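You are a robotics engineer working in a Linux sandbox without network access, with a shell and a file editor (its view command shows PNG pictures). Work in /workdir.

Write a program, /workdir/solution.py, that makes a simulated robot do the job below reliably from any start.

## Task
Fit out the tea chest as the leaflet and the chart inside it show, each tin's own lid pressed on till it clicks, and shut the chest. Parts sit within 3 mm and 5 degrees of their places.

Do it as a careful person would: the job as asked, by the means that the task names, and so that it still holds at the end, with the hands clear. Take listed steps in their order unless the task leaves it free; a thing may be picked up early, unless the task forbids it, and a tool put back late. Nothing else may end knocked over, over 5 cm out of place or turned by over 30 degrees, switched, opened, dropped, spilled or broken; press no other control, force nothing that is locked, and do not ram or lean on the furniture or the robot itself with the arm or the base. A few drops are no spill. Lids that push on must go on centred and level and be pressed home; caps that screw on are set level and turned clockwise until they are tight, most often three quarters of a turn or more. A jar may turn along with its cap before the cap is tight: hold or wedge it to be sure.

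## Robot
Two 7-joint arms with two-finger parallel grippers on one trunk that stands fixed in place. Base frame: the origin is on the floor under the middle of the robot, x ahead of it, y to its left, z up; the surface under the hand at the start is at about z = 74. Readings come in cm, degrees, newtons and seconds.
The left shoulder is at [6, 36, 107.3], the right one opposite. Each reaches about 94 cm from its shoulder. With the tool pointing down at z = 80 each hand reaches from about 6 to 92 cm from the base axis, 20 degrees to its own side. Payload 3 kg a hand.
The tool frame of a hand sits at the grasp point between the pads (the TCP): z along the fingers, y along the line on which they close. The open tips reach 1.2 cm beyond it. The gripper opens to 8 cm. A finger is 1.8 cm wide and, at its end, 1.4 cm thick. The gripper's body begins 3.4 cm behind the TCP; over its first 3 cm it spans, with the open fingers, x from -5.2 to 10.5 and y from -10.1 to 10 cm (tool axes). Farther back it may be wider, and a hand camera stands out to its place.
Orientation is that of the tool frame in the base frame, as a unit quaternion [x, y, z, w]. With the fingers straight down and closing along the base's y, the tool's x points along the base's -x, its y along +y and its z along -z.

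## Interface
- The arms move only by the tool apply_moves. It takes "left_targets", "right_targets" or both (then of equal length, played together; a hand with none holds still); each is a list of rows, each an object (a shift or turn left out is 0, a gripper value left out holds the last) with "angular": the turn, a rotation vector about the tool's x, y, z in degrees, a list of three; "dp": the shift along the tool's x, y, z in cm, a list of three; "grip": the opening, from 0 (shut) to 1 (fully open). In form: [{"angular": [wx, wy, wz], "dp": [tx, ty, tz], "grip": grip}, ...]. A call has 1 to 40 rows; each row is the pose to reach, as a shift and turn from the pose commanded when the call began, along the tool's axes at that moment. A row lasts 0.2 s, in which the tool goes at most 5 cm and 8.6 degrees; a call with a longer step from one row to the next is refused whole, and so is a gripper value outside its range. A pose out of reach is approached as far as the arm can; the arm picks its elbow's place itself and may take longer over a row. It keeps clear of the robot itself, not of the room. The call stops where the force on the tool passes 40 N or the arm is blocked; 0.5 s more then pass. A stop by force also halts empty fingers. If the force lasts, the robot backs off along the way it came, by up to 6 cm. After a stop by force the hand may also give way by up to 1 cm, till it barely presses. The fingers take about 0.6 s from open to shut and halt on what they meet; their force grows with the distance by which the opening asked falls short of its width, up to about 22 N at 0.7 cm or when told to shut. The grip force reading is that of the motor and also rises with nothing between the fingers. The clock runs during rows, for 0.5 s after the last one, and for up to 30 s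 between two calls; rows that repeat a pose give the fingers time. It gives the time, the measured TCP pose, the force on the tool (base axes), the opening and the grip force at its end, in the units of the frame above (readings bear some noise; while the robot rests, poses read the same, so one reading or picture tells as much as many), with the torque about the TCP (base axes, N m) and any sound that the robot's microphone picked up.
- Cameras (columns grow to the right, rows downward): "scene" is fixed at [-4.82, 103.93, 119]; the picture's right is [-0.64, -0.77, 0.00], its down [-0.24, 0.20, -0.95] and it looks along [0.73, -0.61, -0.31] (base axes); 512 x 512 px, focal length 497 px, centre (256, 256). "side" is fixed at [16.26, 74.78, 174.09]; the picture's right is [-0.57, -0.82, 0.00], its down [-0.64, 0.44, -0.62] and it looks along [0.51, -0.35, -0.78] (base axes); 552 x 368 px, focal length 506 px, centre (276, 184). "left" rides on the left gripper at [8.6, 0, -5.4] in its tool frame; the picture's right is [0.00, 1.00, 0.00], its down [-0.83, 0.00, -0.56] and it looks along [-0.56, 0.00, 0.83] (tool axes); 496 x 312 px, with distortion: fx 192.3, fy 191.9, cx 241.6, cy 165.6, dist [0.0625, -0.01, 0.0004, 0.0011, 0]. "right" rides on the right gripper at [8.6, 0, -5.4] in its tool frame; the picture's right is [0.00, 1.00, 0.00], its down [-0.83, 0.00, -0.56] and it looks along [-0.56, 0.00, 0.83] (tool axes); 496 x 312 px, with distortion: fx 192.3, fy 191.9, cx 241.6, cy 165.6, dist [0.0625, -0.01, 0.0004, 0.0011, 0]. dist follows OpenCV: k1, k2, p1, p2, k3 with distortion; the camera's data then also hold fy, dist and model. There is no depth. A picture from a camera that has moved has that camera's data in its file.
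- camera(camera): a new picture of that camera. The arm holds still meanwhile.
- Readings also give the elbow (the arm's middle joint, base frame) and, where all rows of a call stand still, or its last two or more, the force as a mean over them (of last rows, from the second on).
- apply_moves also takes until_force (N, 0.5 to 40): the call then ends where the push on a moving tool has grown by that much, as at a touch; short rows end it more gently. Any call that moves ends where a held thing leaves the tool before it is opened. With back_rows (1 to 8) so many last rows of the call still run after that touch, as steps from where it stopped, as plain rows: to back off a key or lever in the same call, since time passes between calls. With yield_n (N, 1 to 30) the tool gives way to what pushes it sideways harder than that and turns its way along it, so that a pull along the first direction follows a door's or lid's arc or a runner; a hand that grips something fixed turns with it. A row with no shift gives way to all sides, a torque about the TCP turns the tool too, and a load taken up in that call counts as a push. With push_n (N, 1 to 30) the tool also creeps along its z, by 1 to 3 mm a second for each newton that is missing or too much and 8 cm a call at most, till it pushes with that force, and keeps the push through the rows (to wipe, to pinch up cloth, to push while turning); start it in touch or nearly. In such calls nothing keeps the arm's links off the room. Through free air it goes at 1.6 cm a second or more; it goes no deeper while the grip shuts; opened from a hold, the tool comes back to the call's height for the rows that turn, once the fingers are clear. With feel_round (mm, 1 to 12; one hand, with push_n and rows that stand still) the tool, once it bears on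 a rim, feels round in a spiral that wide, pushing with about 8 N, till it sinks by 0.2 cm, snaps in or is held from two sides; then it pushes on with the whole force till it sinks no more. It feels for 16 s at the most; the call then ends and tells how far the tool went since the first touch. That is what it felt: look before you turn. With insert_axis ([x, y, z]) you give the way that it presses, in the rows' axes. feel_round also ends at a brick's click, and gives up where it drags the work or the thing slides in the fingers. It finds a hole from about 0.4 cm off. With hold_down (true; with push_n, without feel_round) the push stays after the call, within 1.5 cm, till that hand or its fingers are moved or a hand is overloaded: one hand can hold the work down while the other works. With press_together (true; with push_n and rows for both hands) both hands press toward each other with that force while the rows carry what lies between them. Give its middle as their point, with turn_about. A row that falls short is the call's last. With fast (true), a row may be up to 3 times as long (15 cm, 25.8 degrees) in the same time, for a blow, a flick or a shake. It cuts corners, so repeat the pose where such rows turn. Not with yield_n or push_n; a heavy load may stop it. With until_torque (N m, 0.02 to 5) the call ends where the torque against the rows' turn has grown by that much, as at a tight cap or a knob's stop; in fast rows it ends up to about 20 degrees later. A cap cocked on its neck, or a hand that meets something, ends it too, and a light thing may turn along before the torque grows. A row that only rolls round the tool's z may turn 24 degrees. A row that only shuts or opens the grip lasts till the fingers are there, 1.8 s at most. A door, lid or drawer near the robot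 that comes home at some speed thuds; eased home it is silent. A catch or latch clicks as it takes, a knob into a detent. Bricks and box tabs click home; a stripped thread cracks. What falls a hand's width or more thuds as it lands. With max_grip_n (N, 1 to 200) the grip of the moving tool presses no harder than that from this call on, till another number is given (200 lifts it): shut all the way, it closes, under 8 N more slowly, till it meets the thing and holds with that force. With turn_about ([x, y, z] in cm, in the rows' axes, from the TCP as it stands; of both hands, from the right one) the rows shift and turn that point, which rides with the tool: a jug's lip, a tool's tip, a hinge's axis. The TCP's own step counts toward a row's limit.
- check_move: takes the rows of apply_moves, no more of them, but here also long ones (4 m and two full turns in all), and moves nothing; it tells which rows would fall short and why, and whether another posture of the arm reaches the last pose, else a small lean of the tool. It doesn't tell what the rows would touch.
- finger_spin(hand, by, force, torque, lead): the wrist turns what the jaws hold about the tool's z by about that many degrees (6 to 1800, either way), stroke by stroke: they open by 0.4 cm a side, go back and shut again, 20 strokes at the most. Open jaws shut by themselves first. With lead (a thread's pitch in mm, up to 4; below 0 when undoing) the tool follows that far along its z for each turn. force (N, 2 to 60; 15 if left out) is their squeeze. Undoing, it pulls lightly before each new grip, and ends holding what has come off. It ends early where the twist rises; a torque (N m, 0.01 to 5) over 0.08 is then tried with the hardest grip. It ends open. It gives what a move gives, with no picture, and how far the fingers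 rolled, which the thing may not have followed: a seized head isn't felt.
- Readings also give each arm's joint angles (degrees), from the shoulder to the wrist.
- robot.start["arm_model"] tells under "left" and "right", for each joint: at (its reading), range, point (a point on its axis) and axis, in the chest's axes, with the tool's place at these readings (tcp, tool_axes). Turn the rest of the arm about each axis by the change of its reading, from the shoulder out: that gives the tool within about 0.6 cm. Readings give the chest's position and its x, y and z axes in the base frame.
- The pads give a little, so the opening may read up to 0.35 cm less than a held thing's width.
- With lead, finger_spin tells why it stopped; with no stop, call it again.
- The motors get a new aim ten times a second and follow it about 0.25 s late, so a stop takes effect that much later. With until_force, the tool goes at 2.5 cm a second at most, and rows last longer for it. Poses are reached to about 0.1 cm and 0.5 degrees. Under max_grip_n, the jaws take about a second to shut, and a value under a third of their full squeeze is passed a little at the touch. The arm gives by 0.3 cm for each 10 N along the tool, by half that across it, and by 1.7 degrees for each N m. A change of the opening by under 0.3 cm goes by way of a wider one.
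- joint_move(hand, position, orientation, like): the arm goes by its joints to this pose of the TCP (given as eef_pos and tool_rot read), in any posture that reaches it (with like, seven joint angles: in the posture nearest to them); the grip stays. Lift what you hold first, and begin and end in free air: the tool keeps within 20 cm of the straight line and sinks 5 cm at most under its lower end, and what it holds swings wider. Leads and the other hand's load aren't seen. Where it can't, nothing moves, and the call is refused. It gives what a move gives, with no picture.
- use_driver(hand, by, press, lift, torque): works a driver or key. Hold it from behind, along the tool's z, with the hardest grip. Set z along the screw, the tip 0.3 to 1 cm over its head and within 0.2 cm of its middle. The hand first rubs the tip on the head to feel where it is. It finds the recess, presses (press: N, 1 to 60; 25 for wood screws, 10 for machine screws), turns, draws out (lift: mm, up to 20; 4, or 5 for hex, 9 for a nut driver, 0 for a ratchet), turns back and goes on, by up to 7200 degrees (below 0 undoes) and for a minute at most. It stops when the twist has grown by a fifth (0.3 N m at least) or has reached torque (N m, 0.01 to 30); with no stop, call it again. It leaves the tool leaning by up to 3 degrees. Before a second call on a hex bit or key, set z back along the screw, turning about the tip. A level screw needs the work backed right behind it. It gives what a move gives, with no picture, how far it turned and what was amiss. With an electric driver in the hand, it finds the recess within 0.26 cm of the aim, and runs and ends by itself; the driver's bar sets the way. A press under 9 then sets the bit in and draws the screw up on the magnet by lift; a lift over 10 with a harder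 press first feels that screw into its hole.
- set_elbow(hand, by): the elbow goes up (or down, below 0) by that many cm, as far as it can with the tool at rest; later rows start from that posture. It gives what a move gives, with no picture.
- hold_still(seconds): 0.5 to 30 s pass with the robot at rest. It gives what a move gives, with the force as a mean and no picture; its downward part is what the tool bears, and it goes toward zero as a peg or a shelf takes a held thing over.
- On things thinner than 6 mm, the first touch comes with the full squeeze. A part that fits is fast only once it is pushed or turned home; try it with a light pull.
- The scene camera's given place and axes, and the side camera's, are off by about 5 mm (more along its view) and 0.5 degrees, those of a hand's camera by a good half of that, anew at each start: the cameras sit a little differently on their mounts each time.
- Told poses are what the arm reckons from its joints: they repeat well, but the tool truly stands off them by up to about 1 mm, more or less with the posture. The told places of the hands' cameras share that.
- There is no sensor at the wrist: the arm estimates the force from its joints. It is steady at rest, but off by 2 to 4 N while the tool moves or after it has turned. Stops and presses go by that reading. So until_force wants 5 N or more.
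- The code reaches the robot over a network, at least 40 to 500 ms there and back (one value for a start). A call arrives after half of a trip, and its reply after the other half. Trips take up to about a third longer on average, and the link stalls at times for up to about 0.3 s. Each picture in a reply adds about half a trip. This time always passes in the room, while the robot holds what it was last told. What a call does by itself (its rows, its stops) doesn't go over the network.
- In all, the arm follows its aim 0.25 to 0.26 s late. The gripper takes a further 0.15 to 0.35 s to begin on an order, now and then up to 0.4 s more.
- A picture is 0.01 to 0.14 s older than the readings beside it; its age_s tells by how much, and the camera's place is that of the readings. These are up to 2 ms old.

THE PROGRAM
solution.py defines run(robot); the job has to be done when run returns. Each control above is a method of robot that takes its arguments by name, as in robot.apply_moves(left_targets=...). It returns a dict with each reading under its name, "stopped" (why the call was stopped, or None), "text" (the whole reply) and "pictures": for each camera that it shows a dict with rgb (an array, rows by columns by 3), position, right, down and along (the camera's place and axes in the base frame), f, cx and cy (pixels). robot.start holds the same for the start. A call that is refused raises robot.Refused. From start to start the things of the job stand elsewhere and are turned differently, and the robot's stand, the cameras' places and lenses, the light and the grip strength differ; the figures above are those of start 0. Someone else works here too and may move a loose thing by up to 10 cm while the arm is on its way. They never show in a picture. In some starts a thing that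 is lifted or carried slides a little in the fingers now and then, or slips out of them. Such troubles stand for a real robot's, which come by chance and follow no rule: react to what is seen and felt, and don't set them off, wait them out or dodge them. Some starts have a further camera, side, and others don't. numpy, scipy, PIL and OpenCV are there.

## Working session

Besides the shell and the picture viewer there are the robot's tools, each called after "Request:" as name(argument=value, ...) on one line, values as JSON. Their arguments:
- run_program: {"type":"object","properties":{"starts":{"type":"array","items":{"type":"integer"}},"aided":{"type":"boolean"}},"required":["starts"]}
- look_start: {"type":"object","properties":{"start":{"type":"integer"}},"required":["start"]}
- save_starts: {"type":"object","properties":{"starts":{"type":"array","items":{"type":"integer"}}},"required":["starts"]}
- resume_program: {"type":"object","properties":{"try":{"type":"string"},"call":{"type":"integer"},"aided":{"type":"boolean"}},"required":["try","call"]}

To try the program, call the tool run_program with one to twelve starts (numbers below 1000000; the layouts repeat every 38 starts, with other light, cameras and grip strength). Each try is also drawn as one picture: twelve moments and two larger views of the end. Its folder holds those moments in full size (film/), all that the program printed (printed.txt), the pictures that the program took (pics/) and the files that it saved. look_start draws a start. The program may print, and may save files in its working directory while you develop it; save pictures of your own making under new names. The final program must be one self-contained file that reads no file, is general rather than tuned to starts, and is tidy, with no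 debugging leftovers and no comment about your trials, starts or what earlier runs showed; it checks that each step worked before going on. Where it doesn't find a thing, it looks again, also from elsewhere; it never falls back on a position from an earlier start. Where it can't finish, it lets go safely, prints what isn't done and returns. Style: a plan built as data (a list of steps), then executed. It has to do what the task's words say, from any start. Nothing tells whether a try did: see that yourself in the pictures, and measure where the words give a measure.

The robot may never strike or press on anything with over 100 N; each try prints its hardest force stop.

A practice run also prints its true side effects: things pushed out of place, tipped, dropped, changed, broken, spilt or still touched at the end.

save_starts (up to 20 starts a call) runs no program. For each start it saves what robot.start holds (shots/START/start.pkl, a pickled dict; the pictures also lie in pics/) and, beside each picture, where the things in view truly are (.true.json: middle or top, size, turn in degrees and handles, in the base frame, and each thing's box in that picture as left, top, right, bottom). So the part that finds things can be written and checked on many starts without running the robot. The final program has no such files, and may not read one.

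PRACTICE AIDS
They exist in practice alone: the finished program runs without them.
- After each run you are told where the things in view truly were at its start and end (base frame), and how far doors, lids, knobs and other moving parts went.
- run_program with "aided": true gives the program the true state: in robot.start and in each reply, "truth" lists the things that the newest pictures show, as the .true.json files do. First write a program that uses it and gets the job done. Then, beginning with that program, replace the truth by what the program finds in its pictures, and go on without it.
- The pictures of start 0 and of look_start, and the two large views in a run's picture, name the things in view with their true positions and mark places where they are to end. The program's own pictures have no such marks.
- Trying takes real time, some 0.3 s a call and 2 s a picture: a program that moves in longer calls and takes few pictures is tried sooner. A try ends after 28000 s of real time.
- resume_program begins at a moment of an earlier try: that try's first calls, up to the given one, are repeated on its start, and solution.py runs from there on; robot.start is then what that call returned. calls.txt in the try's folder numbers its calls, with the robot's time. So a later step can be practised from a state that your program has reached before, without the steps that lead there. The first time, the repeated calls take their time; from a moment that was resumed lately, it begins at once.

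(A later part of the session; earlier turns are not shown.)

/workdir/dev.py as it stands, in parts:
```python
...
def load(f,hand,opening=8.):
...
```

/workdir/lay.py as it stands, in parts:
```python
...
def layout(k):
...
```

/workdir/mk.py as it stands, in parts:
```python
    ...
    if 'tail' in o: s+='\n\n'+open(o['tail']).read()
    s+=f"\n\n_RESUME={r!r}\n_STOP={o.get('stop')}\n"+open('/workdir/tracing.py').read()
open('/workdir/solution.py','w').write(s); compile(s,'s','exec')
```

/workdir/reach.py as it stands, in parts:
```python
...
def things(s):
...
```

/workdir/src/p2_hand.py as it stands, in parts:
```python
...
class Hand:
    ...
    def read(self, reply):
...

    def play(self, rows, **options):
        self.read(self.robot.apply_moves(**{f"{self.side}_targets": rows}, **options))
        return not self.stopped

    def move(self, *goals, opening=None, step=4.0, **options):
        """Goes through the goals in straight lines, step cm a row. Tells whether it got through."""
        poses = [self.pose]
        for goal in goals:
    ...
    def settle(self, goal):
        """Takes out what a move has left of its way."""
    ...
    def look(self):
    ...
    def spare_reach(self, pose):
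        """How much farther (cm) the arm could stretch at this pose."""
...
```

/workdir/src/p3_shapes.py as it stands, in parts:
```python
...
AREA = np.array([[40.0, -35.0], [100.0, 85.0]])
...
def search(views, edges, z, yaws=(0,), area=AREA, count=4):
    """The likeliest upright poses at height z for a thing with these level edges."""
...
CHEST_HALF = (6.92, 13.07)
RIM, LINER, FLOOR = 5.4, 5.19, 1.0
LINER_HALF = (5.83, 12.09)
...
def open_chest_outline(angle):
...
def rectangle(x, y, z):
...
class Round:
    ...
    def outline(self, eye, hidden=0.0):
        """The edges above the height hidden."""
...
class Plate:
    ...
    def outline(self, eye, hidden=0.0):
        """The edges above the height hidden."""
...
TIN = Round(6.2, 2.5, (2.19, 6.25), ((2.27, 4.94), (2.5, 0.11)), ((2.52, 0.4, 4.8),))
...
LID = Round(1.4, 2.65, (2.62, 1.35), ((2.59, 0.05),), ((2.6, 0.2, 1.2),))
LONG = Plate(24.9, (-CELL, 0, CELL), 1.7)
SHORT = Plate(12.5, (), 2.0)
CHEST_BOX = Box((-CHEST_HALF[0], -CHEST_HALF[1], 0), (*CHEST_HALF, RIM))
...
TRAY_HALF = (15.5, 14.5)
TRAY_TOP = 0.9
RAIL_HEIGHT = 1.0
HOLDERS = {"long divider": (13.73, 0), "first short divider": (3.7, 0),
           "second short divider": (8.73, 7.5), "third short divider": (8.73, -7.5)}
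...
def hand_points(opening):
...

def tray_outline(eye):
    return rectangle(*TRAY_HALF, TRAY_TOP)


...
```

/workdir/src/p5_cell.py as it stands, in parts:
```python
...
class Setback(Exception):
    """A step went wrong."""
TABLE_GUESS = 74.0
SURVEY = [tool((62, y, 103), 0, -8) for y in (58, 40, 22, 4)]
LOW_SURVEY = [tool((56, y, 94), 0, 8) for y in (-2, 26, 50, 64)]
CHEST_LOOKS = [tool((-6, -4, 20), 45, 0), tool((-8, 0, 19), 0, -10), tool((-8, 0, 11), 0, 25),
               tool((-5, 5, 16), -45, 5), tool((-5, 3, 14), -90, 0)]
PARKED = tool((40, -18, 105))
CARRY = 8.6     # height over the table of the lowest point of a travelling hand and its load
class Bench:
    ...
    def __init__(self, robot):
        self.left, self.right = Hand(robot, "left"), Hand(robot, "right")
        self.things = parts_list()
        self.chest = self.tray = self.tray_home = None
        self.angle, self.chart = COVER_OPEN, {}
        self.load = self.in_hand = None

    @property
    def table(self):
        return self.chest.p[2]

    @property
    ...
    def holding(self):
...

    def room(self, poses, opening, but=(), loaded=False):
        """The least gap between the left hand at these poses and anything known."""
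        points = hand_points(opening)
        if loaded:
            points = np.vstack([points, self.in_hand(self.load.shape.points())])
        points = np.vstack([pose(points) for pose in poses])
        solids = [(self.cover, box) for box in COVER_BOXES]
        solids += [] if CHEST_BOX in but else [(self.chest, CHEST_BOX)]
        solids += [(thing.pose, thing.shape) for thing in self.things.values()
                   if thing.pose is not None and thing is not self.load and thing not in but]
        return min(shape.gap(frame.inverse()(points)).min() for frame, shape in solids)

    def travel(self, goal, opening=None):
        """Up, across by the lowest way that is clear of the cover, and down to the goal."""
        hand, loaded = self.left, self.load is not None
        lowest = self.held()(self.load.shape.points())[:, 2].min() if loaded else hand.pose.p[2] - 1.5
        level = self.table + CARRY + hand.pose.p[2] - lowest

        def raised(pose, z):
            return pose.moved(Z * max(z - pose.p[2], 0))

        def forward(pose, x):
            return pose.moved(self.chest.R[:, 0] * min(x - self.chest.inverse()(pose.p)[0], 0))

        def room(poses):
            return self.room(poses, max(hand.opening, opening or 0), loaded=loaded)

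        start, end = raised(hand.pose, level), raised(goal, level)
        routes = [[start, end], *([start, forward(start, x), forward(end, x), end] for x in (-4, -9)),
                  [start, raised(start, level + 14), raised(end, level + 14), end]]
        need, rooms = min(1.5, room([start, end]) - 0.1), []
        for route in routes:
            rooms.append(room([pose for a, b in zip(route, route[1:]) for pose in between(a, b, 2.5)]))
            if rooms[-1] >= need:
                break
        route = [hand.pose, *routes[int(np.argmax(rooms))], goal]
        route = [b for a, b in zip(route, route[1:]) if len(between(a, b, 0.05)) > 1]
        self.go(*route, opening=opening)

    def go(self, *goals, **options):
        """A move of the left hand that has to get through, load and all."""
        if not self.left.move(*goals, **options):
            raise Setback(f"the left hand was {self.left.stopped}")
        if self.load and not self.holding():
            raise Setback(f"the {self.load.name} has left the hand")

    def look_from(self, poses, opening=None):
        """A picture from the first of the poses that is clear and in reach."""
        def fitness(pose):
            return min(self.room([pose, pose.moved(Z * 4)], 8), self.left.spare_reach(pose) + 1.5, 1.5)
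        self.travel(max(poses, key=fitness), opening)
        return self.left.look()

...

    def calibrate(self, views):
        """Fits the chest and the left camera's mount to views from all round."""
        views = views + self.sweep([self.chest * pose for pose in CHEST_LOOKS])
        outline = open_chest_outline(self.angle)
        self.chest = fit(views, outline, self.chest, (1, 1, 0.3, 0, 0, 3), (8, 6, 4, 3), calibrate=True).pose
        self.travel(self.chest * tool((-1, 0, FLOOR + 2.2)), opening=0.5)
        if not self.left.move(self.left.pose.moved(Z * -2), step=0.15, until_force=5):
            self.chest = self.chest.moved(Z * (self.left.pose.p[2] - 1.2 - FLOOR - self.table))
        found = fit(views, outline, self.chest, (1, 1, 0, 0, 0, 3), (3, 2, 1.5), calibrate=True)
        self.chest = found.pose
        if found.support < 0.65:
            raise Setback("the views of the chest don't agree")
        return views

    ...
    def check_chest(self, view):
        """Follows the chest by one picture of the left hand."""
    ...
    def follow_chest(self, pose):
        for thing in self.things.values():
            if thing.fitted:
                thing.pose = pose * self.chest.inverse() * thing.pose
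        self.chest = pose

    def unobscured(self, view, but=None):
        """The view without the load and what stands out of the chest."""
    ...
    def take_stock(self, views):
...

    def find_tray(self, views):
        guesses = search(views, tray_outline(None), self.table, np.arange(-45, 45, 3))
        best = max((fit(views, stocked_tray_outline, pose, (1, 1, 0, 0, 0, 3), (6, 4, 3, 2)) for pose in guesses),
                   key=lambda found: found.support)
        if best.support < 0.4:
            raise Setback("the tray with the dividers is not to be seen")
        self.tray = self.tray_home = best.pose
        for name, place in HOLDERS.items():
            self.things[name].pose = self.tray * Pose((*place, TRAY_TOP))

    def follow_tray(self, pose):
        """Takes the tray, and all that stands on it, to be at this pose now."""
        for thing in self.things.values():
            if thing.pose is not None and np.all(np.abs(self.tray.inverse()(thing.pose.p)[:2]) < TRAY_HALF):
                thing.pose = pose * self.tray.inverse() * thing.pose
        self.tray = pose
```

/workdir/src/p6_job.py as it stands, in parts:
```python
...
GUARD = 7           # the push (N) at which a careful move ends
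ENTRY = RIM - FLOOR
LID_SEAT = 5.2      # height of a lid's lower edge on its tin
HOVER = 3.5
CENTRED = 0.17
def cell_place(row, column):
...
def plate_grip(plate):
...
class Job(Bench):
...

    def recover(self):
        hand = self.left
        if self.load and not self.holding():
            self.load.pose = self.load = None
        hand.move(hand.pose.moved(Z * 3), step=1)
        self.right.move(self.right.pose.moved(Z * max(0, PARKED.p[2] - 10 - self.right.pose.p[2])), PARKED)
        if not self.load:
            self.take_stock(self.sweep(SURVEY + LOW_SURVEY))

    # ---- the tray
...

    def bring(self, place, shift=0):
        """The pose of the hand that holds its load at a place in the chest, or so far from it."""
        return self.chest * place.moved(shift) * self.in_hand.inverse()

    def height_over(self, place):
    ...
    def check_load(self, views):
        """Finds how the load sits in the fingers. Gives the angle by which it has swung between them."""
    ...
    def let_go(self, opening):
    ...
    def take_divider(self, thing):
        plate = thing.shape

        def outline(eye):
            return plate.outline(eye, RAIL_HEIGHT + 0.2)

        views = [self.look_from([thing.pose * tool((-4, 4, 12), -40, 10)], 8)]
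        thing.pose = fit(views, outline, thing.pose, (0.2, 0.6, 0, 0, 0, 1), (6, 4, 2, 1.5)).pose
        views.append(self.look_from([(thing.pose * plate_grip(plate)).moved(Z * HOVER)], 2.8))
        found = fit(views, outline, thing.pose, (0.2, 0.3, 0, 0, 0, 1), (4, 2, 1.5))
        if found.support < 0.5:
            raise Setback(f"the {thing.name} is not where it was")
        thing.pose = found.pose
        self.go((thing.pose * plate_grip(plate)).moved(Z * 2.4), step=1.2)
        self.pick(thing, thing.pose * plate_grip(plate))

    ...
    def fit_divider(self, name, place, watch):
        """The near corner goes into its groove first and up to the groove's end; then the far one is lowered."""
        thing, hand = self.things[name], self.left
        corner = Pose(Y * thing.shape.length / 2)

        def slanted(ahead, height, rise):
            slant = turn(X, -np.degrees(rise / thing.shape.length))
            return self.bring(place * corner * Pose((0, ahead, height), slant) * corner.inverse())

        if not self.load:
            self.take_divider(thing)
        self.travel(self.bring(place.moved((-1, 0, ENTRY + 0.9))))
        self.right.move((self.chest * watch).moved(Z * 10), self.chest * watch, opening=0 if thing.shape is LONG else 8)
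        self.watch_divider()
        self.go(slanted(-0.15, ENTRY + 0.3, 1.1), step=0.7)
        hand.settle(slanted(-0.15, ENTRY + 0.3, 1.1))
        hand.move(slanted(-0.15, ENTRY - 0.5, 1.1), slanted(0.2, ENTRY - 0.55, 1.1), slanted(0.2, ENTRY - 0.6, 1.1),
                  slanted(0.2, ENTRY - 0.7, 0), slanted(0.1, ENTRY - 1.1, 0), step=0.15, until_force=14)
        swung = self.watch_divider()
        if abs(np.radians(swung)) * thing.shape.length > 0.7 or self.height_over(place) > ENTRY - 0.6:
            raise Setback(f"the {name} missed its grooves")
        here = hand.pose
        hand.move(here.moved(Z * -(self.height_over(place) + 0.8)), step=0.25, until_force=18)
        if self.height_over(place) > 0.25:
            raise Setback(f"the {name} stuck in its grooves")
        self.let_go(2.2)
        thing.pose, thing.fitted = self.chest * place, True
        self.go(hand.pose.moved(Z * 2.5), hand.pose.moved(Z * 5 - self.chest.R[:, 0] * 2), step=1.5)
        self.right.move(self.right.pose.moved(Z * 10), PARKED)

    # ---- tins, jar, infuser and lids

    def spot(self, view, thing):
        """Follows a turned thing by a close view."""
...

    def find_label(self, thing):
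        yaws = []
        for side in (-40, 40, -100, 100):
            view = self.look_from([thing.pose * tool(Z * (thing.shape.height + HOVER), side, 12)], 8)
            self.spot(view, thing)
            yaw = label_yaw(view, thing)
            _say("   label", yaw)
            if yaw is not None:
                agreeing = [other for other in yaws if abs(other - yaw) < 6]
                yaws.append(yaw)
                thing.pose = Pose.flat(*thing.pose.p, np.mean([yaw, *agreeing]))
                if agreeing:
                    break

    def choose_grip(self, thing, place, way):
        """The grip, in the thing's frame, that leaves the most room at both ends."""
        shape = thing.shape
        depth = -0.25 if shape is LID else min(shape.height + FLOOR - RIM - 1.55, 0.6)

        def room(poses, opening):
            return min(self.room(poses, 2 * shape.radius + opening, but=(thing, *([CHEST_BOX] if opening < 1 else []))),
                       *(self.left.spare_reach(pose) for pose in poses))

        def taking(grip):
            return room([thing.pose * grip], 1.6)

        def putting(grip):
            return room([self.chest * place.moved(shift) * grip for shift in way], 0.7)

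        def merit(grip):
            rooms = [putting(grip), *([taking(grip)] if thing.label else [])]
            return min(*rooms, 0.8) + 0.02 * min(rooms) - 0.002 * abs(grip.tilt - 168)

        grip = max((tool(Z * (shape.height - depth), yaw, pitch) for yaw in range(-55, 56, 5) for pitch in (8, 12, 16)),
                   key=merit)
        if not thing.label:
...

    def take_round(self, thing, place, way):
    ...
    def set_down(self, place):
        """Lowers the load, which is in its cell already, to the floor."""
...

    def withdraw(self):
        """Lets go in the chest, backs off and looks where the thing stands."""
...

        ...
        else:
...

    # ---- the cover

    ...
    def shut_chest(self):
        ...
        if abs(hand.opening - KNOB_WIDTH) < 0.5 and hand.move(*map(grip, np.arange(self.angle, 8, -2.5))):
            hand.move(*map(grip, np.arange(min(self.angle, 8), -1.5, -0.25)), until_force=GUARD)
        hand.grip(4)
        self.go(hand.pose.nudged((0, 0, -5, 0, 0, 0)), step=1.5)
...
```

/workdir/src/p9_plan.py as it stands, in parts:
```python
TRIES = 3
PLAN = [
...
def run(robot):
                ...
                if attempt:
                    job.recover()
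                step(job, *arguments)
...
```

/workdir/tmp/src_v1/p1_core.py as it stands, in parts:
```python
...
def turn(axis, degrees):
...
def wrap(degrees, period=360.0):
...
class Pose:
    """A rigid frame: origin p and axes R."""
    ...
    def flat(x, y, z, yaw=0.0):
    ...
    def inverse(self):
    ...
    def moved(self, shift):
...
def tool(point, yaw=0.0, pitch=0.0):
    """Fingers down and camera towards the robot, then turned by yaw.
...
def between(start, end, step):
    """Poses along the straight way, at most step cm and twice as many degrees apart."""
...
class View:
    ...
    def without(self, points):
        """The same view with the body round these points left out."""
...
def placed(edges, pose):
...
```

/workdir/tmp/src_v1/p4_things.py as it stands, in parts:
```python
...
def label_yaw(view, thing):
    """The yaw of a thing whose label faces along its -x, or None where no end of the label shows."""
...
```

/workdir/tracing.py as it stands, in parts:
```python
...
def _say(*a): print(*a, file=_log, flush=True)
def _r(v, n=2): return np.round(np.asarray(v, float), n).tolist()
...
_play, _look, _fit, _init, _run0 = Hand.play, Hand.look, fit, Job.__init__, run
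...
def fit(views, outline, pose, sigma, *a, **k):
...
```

```bash
cd /workdir; cp -r src tmp/src_v2; python - <<'E'
def sub(p,a,b,end=None):
    s=open(p).read()
    if end is None:
        assert s.count(a)==1,(p,a,s.count(a)); s=s.replace(a,b)
    else:
        i=s.index(a); j=s.index(end,i) if end else len(s); s=s[:i]+b+s[j:]
    open(p,'w').write(s)
p='src/p2_hand.py'
sub(p,'''        self.read(self.robot.apply_moves(**{f"{self.side}_targets": rows}, **options))
        return not self.stopped
''','''        try:
            self.read(self.robot.apply_moves(**{f"{self.side}_targets": rows}, **options))
        except self.robot.Refused as refusal:
            self.stopped = f"refused ({refusal})"
        return not self.stopped
''')
sub(p,'''**options):
                return False
        return True
''','''**options):
                return False
            if np.linalg.norm(self.pose.p - poses[:first + 40][-1].p) > 1.5:
                self.stopped = "short of its goal"
                return False
        return True
''')

p='src/p5_cell.py'
sub(p,'''        self.load = self.in_hand = None
''','''        self.load = self.in_hand = self.taken_at = None
''')
sub(p,'''    def room(self, poses, opening, but=(), loaded=False):
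        """The least gap between the left hand at these poses and anything known."""
        points = hand_points(opening)
        if loaded:
''','''    def room(self, poses, opening, but=()):
        """The least gap between the left hand at these poses, with its load, and anything known."""
        points = hand_points(opening)
        if self.load:
''')
sub(p,'    def travel(self','''    def travel(self, goal, opening=None):
        """Up, across by the lowest way that is clear of the cover, and down to the goal."""
        hand = self.left
        lowest = self.held()(self.load.shape.points())[:, 2].min() if self.load else hand.pose.p[2] - 1.5
        level = self.table + CARRY + hand.pose.p[2] - lowest

        def raised(pose, z):
            return pose.moved(Z * max(z - pose.p[2], 0))

        def forward(pose, x):
            return pose.moved(self.chest.R[:, 0] * min(x - self.chest.inverse()(pose.p)[0], 0))

        def room(poses):
            return self.room(poses, max(hand.opening, opening or 0))

        start, end = raised(hand.pose, level), raised(goal, level)
        routes = [[start, end], *([start, forward(start, x), forward(end, x), end] for x in (-4, -9)),
                  [start, raised(start, level + 14), raised(end, level + 14), end]]
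        need, rooms = min(1.5, room([start, end]) - 0.1), []
        for route in routes:
            rooms.append(room([pose for a, b in zip(route, route[1:]) for pose in between(a, b, 2.5)]))
            if rooms[-1] >= need:
                break
        if min(max(rooms), room([goal])) < 0.5: _say("   note tight", _r(rooms), _r(room([goal])))
        if min(max(rooms), room([goal])) < -0.1:
            raise Setback("something is in the left hand's way")
        route = [hand.pose, *routes[int(np.argmax(rooms))], goal]
        route = [b for a, b in zip(route, route[1:]) if len(between(a, b, 0.05)) > 1]
        self.go(*route, opening=opening)

    def go(self, *goals, **options):
        """A move of the left hand that has to get through, load and all."""
        through = self.left.move(*goals, **options)
        if self.load and not self.holding():
            raise Setback(f"the {self.load.name} has left the hand")
        if not through:
            raise Setback(f"the left hand was {self.left.stopped}")

    def get_clear(self):
        """Lifts the left hand and takes it away from whatever it is near."""
        hand = self.left
        hand.move(hand.pose.moved(Z * 4), step=1)
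        pose, route = hand.pose, []
        while len(route) < 8 and self.room([pose], hand.opening) < 1.5:
            ways = [Z, *(turn(Z, yaw) @ X for yaw in range(0, 360, 45))]
            pose = max((pose.moved(way) for way in ways), key=lambda pose: self.room([pose], hand.opening))
            route.append(pose)
        hand.move(*route)

    def park_right(self):
        """The right hand goes aside, from under the left arm, and then up."""
        aside = self.right.pose.moved((-4, min(PARKED.p[1] + 20 - self.right.pose.p[1], 0), 0))
        if not self.right.move(aside.moved(Z * 3), PARKED):
            raise Setback(f"the right hand was {self.right.stopped}")

    def fitness(self, pose):
        """From 1.5 for a pose of the left hand that is well clear and in reach, down to 0 for one that barely is."""
        return min(self.room([pose, pose.moved(Z * 4)], 8), self.left.spare_reach(pose) + 1.5, 1.5)

    def look_from(self, poses, opening=8):
        """A picture from the first of the poses that is clear and in reach."""
        self.travel(max(poses, key=self.fitness), None if self.load else opening)
        return self.left.look()

    def sweep(self, poses):
        return [self.look_from([pose]) for pose in poses if self.fitness(pose) > 0.5]

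    # ---- the chest

    def search_chest(self, views):
        template = np.vstack([rectangle(*CHEST_HALF, RIM), rectangle(*LINER_HALF, LINER)])
        guesses = search(views, template, self.table, np.arange(-90, 90, 3))
        loose = 0.5 if self.chest is None else 0
        return max((fit(views, open_chest_outline(self.angle), pose, (1, 1, loose, 0, 0, 3), (7, 5, 3, 2))
                    for pose in guesses), key=lambda found: found.support)

    def find_chest(self):
        self.right.move(PARKED, opening=8)
        views = []
        for poses in (SURVEY, [pose.moved((-8, -9, 5)) for pose in SURVEY]):
            for pose in poses:
                self.left.move(pose, opening=8)
                views.append(self.left.look())
            best = self.search_chest(views)
            if best.support > 0.5:
                self.chest = fit(views, self.outline, best.pose, (1, 1, 0.3, 0, 0, 3), (4, 3), calibrate=True).pose
                return views
        raise Setback("the chest is not to be seen")

''','    def calibrate')
sub(p,'''        return self.chest.p[2]
''','''        return TABLE_GUESS if self.chest is None else self.chest.p[2]
''')
sub(p,'    def find_tray','''    def find_tray(self, views):
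        """Finds the tray, near its last place if it has one, and takes the dividers to be in their holders."""
        area = AREA if self.tray is None else self.tray.p[:2] + np.array([[-14], [14]])
        names = [name for name in HOLDERS if not self.things[name].fitted and self.things[name] is not self.load]
        guesses = search(views, tray_outline(()), self.table, np.arange(-45, 45, 3), area)
        best = max((fit(views, lambda eye: tray_outline(names, eye), pose, (1, 1, 0, 0, 0, 3), (6, 4, 3, 2))
                    for pose in guesses), key=lambda found: found.support)
        if best.support < 0.4:
            raise Setback("the tray of the dividers is not to be seen")
        self.tray, self.tray_home = best.pose, self.tray_home or best.pose
        for name in names:
            self.things[name].pose = self.tray * Pose((*HOLDERS[name], TRAY_TOP))

    def survey(self):
        """Looks over the whole table again and finds what has moved."""
        views = [self.unobscured(view) for view in self.sweep(SURVEY)]
        found = fit(views, self.outline, self.chest, (1, 1, 0, 0, 0, 3), (6, 4, 3, 2))
        if found.support < 0.55:
            found = max(found, self.search_chest(views), key=lambda found: found.support)
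        if found.support < 0.4:
            raise Setback("the chest is not to be seen")
        self.follow_chest(found.pose)
        if not self.load:
            views += self.sweep(LOW_SURVEY)
            self.find_tray(views)
            self.take_stock(views)

''','    def follow_tray')

p='src/p3_shapes.py'
sub(p,'def tray_outline','''def tray_outline(dividers, eye=None):
    edges = [rectangle(*TRAY_HALF, TRAY_TOP)]
    for name in dividers:
        frame = Pose((*HOLDERS[name], TRAY_TOP))
        plate = LONG if name.startswith("long") else SHORT
        edges.append(placed(plate.outline(frame.inverse()(eye), RAIL_HEIGHT + 0.2), frame))
    return np.vstack(edges)
''','')

p='src/p6_job.py'
sub(p,'    def recover','''    def recover(self, afresh):
        """Gets the hands clear and looks again. With afresh, what is held is put back first."""
        if self.load and not self.holding():
            self.load.pose, self.load = self.load.pose if self.load.fitted else None, None
        if self.load and self.load.fitted:
            self.let_go(self.left.opening + 0.8)
        self.get_clear()
        self.park_right()
        if self.load and afresh:
            self.put_back()
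        self.survey()

    # ---- the tray

    def slide_tray(self, goal):
        """The right hand takes the tray by the rails of its nearest holder."""
        grip = Pose((*HOLDERS["first short divider"], 0)) * tool((0, -2.6, TRAY_TOP + 1.6), 90, 8)
        hand, start = self.right, self.tray * grip
        self.travel(self.chest * tool((-10, 4, 18), -40, 10), opening=8)
        if hand.move(start.moved(Z * 16), start.moved(Z * 3.6), opening=3.3):
            hand.settle(start.moved(Z * 3.2))
            if hand.move(start, step=0.5, until_force=GUARD):
                hand.grip(0)
                if abs(hand.opening - RAILS_WIDTH) < 0.4:
                    hand.move(hand.pose.moved(Z * 0.03), goal * grip, step=0.8)
                    self.follow_tray(Pose.flat(*(hand.pose * grip.inverse()).p[:2], self.table, goal.yaw))
                hand.grip(3.3)
        hand.move(hand.pose.moved(Z * 4), hand.pose.moved(Z * 16), PARKED)
        view = self.look_from([self.tray * tool((-5, y, z), -25, 0) for y, z in ((6, 20), (2, 20), (6, 26))])
        found = fit([view], lambda eye: tray_outline(()), self.tray, (1, 1, 0, 0, 0, 3), (10, 6, 3, 2))
        self.follow_tray(found.pose)
        if found.support < 0.5 or np.linalg.norm(self.tray.p - goal.p) > 1.5:
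            raise Setback("the tray is not where it should be")

    def draw_tray(self):
        """Draws it just so far that the left hand reaches each divider and keeps clear of the chest."""
        plates = [thing for thing in self.things.values() if isinstance(thing.shape, Plate)]
        grips = [plate.pose * plate_grip(plate.shape) for plate in plates if not plate.fitted]
        loose = [thing for thing in self.things.values() if not thing.fitted]

        def merit(place):
            poses = [grip.moved(place.p - self.tray.p + Z * z) for grip in grips for z in (0, 4, 8)]
            return (min(*map(self.left.spare_reach, poses[::3]), self.room(poses, 2.8, loose) - 0.5, 1.2)
                    - 0.01 * np.linalg.norm(place.p - self.tray_home.p))

        self.slide_tray(max((self.tray_home.moved((-x, -y, 0)) for x in range(6, 16) for y in range(8)), key=merit))

    def return_tray(self):
        self.slide_tray(self.tray_home)

    # ---- picking up and putting down

    def pick(self, thing, grip, lift=2.0):
        """Goes down from over the grip, shuts and lifts."""
        hand, opening = self.left, self.left.opening
        self.go(grip, step=0.5, until_force=GUARD)
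        hand.grip(0)
        held = hand.pose.inverse() * thing.pose
        self.load, self.in_hand = thing, held.moved(-Y * held(Z * thing.shape.height)[1])
        self.taken_at = hand.pose
        if not self.holding():
            self.let_go(opening)
            raise Setback(f"the fingers missed the {thing.name}")
        self.go(hand.pose.moved(Z * lift), step=0.7)

    def put_back(self):
        """Sets the load down where it was taken."""
        hand = self.left
        self.travel(self.taken_at.moved(Z * 3))
        hand.settle(self.taken_at.moved(Z * 2.5))
        hand.move(self.taken_at.moved(Z * -0.3), step=0.3, until_force=GUARD)
        self.let_go(hand.opening + 1.6)
        self.go(hand.pose.moved(Z * 3), step=1.2)

''','    def bring')
sub(p,'''        views = [self.look_from([thing.pose * tool((-4, 4, 12), -40, 10)], 8)]
''','''        views = [self.look_from([thing.pose * tool((-4, y, z), -40, 10) for y, z in ((4, 12), (1, 12), (4, 18))])]
''')
sub(p,'''        self.right.move((self.chest * watch).moved(Z * 10), self.chest * watch, opening=0 if thing.shape is LONG else 8)
''','''        self.right.move((self.chest * watch).moved((-4, -15, 3)), self.chest * watch,
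                        opening=0 if thing.shape is LONG else 8)
''')
sub(p,'''        if not self.load:
            self.take_divider(thing)
''','''        if thing.fitted:
            return
        if not self.load:
            self.take_divider(thing)
''')
sub(p,'''        self.right.move(self.right.pose.moved(Z * 10), PARKED)

    # ---- tins''','''        self.park_right()

    # ---- tins''')
sub(p,'    def find_label','''    def find_label(self, thing):
        """Looks at a thing from several sides, till two views agree on how it is turned."""
        yaws, front = [], Pose.flat(*thing.pose.p)
        for side in (-40, 40, -70, 70, -15, 15, -100, 100):
            poses = [front * tool((0, 0, thing.shape.height + HOVER + up), side, 12) for up in (0, 3)]
            if max(map(self.fitness, poses)) < 0.7:
                continue
            view = self.look_from(poses)
            self.spot(view, thing)
            yaw = label_yaw(view, thing)
            _say("   label", yaw)
            if yaw is not None:
                agreeing = [other for other in yaws if abs(other - yaw) < 6]
                yaws.append(yaw)
                thing.pose = Pose.flat(*thing.pose.p, np.mean([yaw, *agreeing]))
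                if agreeing:
                    return
        if not yaws:
            raise Setback(f"the label of the {thing.name} is not to be seen")

    def check_label(self, view):
        """Follows a load that has turned between the fingers."""
        self.load.pose = self.held()
        yaw = label_yaw(view, self.load)
        _say("   held label", yaw and wrap(yaw - self.load.pose.yaw))
        if yaw is not None:
            turned = wrap(yaw - self.load.pose.yaw)
            if abs(turned) > 15:
                raise Setback(f"the {self.load.name} has turned in the fingers")
            self.in_hand = self.in_hand * Pose.flat(0, 0, 0, turned if abs(turned) > 3 else turned / 2)

''','    def choose_grip')
sub(p,'    def withdraw','''    def release(self):
        """Lets go in the chest."""
        thing = self.load
        self.let_go(2 * thing.shape.radius + 0.7)
        thing.pose, thing.fitted = Pose.flat(*thing.pose.p, thing.pose.yaw), True
        _probe(self, thing)
        self.go(self.left.pose.moved(Z * 2.0), step=0.5)

    def centre(self, thing, place):
        """Looks where a thing stands in its cell, and shifts it till it is in the middle."""
        grip, hidden = self.in_hand.inverse(), 0 if thing.shape is LID else ENTRY
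        for shifts_left in (2, 1, 0):
            view = self.look_from([self.bring(place, (-2, 0, 4.5))], 2 * thing.shape.radius + 0.7)
            self.check_chest(view)
            thing.pose.p[2] = self.table + place.p[2]
            found = fit([view], lambda eye: thing.shape.outline(eye, hidden), thing.pose, (0.3, 0.3, 0, 0, 0, 0),
                        (5, 3, 2, 1.5))
            if found.support < 0.4:
                raise Setback(f"the {thing.name} does not stand where it was put")
            thing.pose = found.pose
            off = (self.chest * place).inverse()(thing.pose.p)[:2]
            _say("   off", thing.name, _r(off))
            if np.linalg.norm(off) < CENTRED or not shifts_left:
                break
            self.go((thing.pose * grip).moved(Z * 2.2), step=1.2)
            self.pick(thing, thing.pose * grip, 0.25)
            self.set_down(place)
            self.release()
        if np.linalg.norm(off) > 0.3:
            raise Setback(f"the {thing.name} is not in the middle of its cell")

    def insert(self, thing, place):
        way = [(-3, 0, CARRY - FLOOR), Z * (ENTRY + 0.6), Z * 2, Z * 0]
        if not self.load:
            self.take_round(thing, place, way)
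        view = self.look_from([self.bring(place, way[0])])
        self.check_chest(view)
        self.check_load([view])
        if thing.label:
            self.check_label(view)
        self.go(self.bring(place, way[1]), step=1.2)
        self.left.move(self.bring(place, Z * 0.3), step=0.5, until_force=GUARD)
        if self.height_over(place) > 0.6:
            raise Setback(f"the {thing.name} missed its cell")
        self.set_down(place)
        self.release()

    def fit_item(self, cell):
        thing, place = self.chart[cell], cell_place(*cell)
        if not thing.fitted:
            self.insert(thing, place)
        self.centre(thing, place)

    def press_on(self, lid, tin, home):
        hand, way = self.left, [(-2.5, 0, 6), Z * 1.6, Z * 0]
        if not self.load:
            self.take_round(lid, home, way)
        view = self.look_from([self.bring(home, way[0])])
        self.check_chest(view)
        self.check_load([view])
        tin.pose = fit([view.without(self.held()(LID.points()))], lambda eye: TIN.outline(eye, ENTRY), tin.pose,
                       (0.2, 0.2, 0, 0, 0, 0), (3, 2, 1.5)).pose
        off = self.chest.inverse()(tin.pose.p + Z * LID_SEAT) - home.p
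        place = home.moved(off * (1 - 0.08 / max(np.linalg.norm(off), 0.08)))
        self.go(self.bring(place, way[1]), step=1.2)
        hand.settle(self.bring(place, way[1]))
        for force in (GUARD, 20):
            hand.move(self.bring(place, Z * -0.8), step=0.2, until_force=force)
            if "snap" in hand.heard or "click" in hand.heard:
                return self.release()
        raise Setback(f"the {lid.name} did not click")

    def fit_lid(self, tea):
        tin, lid = self.things[f"{tea} tin"], self.things[f"{tea} lid"]
        home = cell_place(*next(cell for cell, thing in self.chart.items() if thing is tin)).moved(Z * LID_SEAT)
        if not lid.fitted:
            self.press_on(lid, tin, home)
        self.centre(lid, home)
        tin.pose = lid.pose.moved(Z * -LID_SEAT)

''','    # ---- the cover')
sub(p,'''            hand.move(*map(grip, np.arange(min(self.angle, 8), -1.5, -0.25)), until_force=GUARD)
''','''            for angles in np.arange(8, -2, -0.25).reshape(-1, 5):
                if hand.force[2] > GUARD or not hand.move(*map(grip, angles)):
                    break
''')
sub('src/p3_shapes.py','RAIL_HEIGHT = 1.0','RAIL_HEIGHT, RAILS_WIDTH = 1.0, 2.3')
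p='src/p9_plan.py'
sub(p,'job.recover()','job.recover(afresh=attempt > 1)')
sub(p,'TRIES = 3','TRIES = 4')
s=open('tracing.py').read()
s+='''
def _probe(j, thing):
    v = j.left.look(); hid = 0 if thing.shape is LID else ENTRY
    f = _fit([v], lambda eye: thing.shape.outline(eye, hid), thing.pose, (0.3, 0.3, 0, 0, 0, 0), (7, 5, 3, 2, 1.5))
    _say("   probe", thing.name, _r(j.chest.inverse()(f.pose.p)), _r(j.left.pose.R.T @ (f.pose.p - thing.pose.p)), f.support)
'''
open('tracing.py','w').write(s)
E
grep -n "loaded\|, 8)" src/*.py
```

```text
src/p5_cell.py:9:LOW_SURVEY = [tool((56, y, 94), 0, 8) for y in (-2, 26, 50, 64)]
src/p5_cell.py:109:        return min(self.room([pose, pose.moved(Z * 4)], 8), self.left.spare_reach(pose) + 1.5, 1.5)
src/p6_job.py:43:        grip = Pose((*HOLDERS["first short divider"], 0)) * tool((0, -2.6, TRAY_TOP + 1.6), 90, 8)
src/p6_job.py:68:            poses = [grip.moved(place.p - self.tray.p + Z * z) for grip in grips for z in (0, 4, 8)]
```

```bash
cd /workdir; cat > ed.py <<'E'
def sub(p,a,b,end=None):
    p=p if '/' in p or p.endswith('.py') else __import__('glob').glob(f'/workdir/src/{p}_*.py')[0]
    s=open(p).read()
    if end is None:
        assert s.count(a)==1,(p,a,s.count(a)); s=s.replace(a,b)
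    else:
        i=s.index(a); j=s.index(end,i) if end else len(s); s=s[:i]+b+s[j:]
    open(p,'w').write(s)
E
python - <<'E'
from ed import sub
sub('p5','''        if not self.right.move(aside.moved(Z * 3), PARKED):''','''        if np.linalg.norm(self.right.pose.p - PARKED.p) > 2 and not self.right.move(aside.moved(Z * 3), PARKED):''')
E
cat > t10.py <<'E'
from lay import *
import time
class Stop(Exception): pass
for k in range(38):
    j=layout(k); G=[]
    j.slide_tray=lambda g:G.append(g)
    j.draw_tray(); g=G[0]
    edge=np.vstack([j.tray.moved((g.p-j.tray.p)*f)(rectangle(*TRAY_HALF,0.5)[:,:3]) for f in np.linspace(0,1,10)])
    gap=CHEST_BOX.gap(j.chest.inverse()(edge)).min()
    d=(g.p-j.tray.p)[:2]
    looks=[round(j.fitness(j.chest*p),1) for p in CHEST_LOOKS]+[round(min(j.fitness(p) for p in SURVEY+LOW_SURVEY),1)]
    j.follow_tray(g)
    pl=[t for t in j.things.values() if isinstance(t.shape,Plate)]
    r=min(j.room([t.pose*plate_grip(t.shape)],2.8,[t]) for t in pl)
    f=min(max(j.fitness(t.pose*tool((-4,y,z),-40,10)) for y,z in ((4,12),(1,12),(4,18))) for t in pl)
    print(k,d,'gap %.1f room %.1f look %.1f'%(gap,r,f),*looks)
E
python t10.py
```

```text
0 [-15.  -6.] gap 1.6 room 0.7 look 1.5 1.5 1.5 1.5 1.5 1.5 1.5
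1 [-14.  -3.] gap 3.2 room 0.7 look 1.5 1.5 1.5 1.5 1.5 1.5 1.5
2 [-14.  -5.] gap 2.9 room 0.7 look 1.5 1.5 1.5 1.5 1.5 1.5 1.5
3 [-12.  -4.] gap 4.3 room 0.7 look 1.5 1.5 1.5 1.5 1.5 1.5 1.5
4 [-13.  -6.] gap 2.0 room 0.7 look 1.5 1.5 1.5 1.5 1.5 1.5 1.5
5 [-14.  -3.] gap 3.6 room 0.7 look 1.5 1.5 1.5 1.5 1.5 1.5 1.5
6 [-14.  -4.] gap 3.9 room 0.7 look 1.5 1.5 1.5 1.5 1.5 1.5 1.5
7 [-14.  -5.] gap 3.0 room 0.7 look 1.5 1.5 1.5 1.5 1.5 1.5 1.5
8 [-12.  -5.] gap 3.5 room 0.7 look 1.5 1.5 1.5 1.5 1.5 1.5 1.5
9 [-14.  -4.] gap 4.2 room 0.7 look 1.5 1.5 1.5 1.5 1.5 1.5 1.5
10 [-13.  -4.] gap 5.6 room 0.7 look 1.5 1.5 1.5 1.5 1.5 1.5 1.5
11 [-14.  -1.] gap 4.3 room 0.7 look 1.5 1.5 1.5 1.5 1.5 1.5 1.5
12 [-14.  -4.] gap 3.1 room 0.7 look 1.5 1.5 1.5 1.5 1.5 1.5 1.5
13 [-15.  -7.] gap 2.1 room 0.7 look 1.5 1.5 1.5 1.5 1.5 1.5 1.5
14 [-14.   0.] gap 5.1 room 0.7 look 1.5 1.5 1.5 1.5 1.5 1.5 1.5
15 [-14.  -1.] gap 4.0 room 0.7 look 1.5 1.5 1.5 1.5 1.5 1.5 1.5
16 [-14.  -5.] gap 3.8 room 0.7 look 1.5 1.5 1.5 1.5 1.5 1.5 1.5
17 [-14.  -5.] gap 2.2 room 0.7 look 1.5 1.5 1.5 1.5 1.5 1.5 1.5
18 [-14.  -5.] gap 2.6 room 0.7 look 1.5 1.5 1.5 1.5 1.5 1.5 1.5
19 [-14.  -4.] gap 3.8 room 0.7 look 1.5 1.5 1.5 1.5 1.5 1.5 1.5
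20 [-12.  -2.] gap 6.1 room 0.7 look 1.5 1.5 1.5 1.5 1.5 1.5 1.5
21 [-13.  -1.] gap 6.2 room 0.7 look 1.5 1.5 1.5 1.5 1.5 1.5 1.5
22 [-14.  -6.] gap 2.3 room 0.7 look 1.5 1.5 1.5 1.5 1.5 1.5 1.5
23 [-13.  -4.] gap 2.8 room 0.7 look 1.5 1.5 1.5 1.5 1.5 1.5 1.5
24 [-14.  -2.] gap 6.0 room 0.7 look 1.5 1.5 1.5 1.5 1.5 1.5 1.5
25 [-12.   0.] gap 2.0 room 0.7 look 1.5 1.5 1.5 1.5 1.5 1.5 1.5
26 [-13.  -4.] gap 4.3 room 0.7 look 1.5 1.5 1.5 1.5 1.5 1.5 1.5
27 [-13.  -6.] gap 2.9 room 0.7 look 1.5 1.5 1.5 1.5 1.5 1.5 1.5
28 [-14.  -3.] gap 2.0 room 0.7 look 1.5 1.5 1.5 1.5 1.5 1.5 1.5
29 [-14.  -5.] gap 2.1 room 0.7 look 1.5 1.5 1.5 1.5 1.5 1.5 1.5
30 [-14.  -2.] gap 4.4 room 0.7 look 1.5 1.5 1.5 1.5 1.5 1.5 1.5
31 [-14.  -3.] gap 3.9 room 0.7 look 1.5 1.5 1.5 1.5 1.5 1.5 1.5
32 [-14.  -6.] gap 2.7 room 0.7 look 1.5 1.5 1.5 1.5 1.5 1.5 1.5
33 [-14.  -4.] gap 3.1 room 0.7 look 1.5 1.5 1.5 1.5 1.5 1.5 1.5
34 [-15.  -4.] gap 2.5 room 0.7 look 1.5 1.5 1.5 1.5 1.5 1.5 1.5
35 [-15.  -4.] gap 2.5 room 0.7 look 1.5 1.5 1.5 1.5 1.5 1.5 1.5
36 [-13.  -2.] gap 5.0 room 0.7 look 1.5 1.5 1.5 1.5 1.5 1.5 1.5
37 [-12.  -2.] gap 5.6 room 0.7 look 1.5 1.5 1.5 1.5 1.5 1.5 1.5
```

```bash
cd /workdir; python mk.py
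```

```text
(no output)
```

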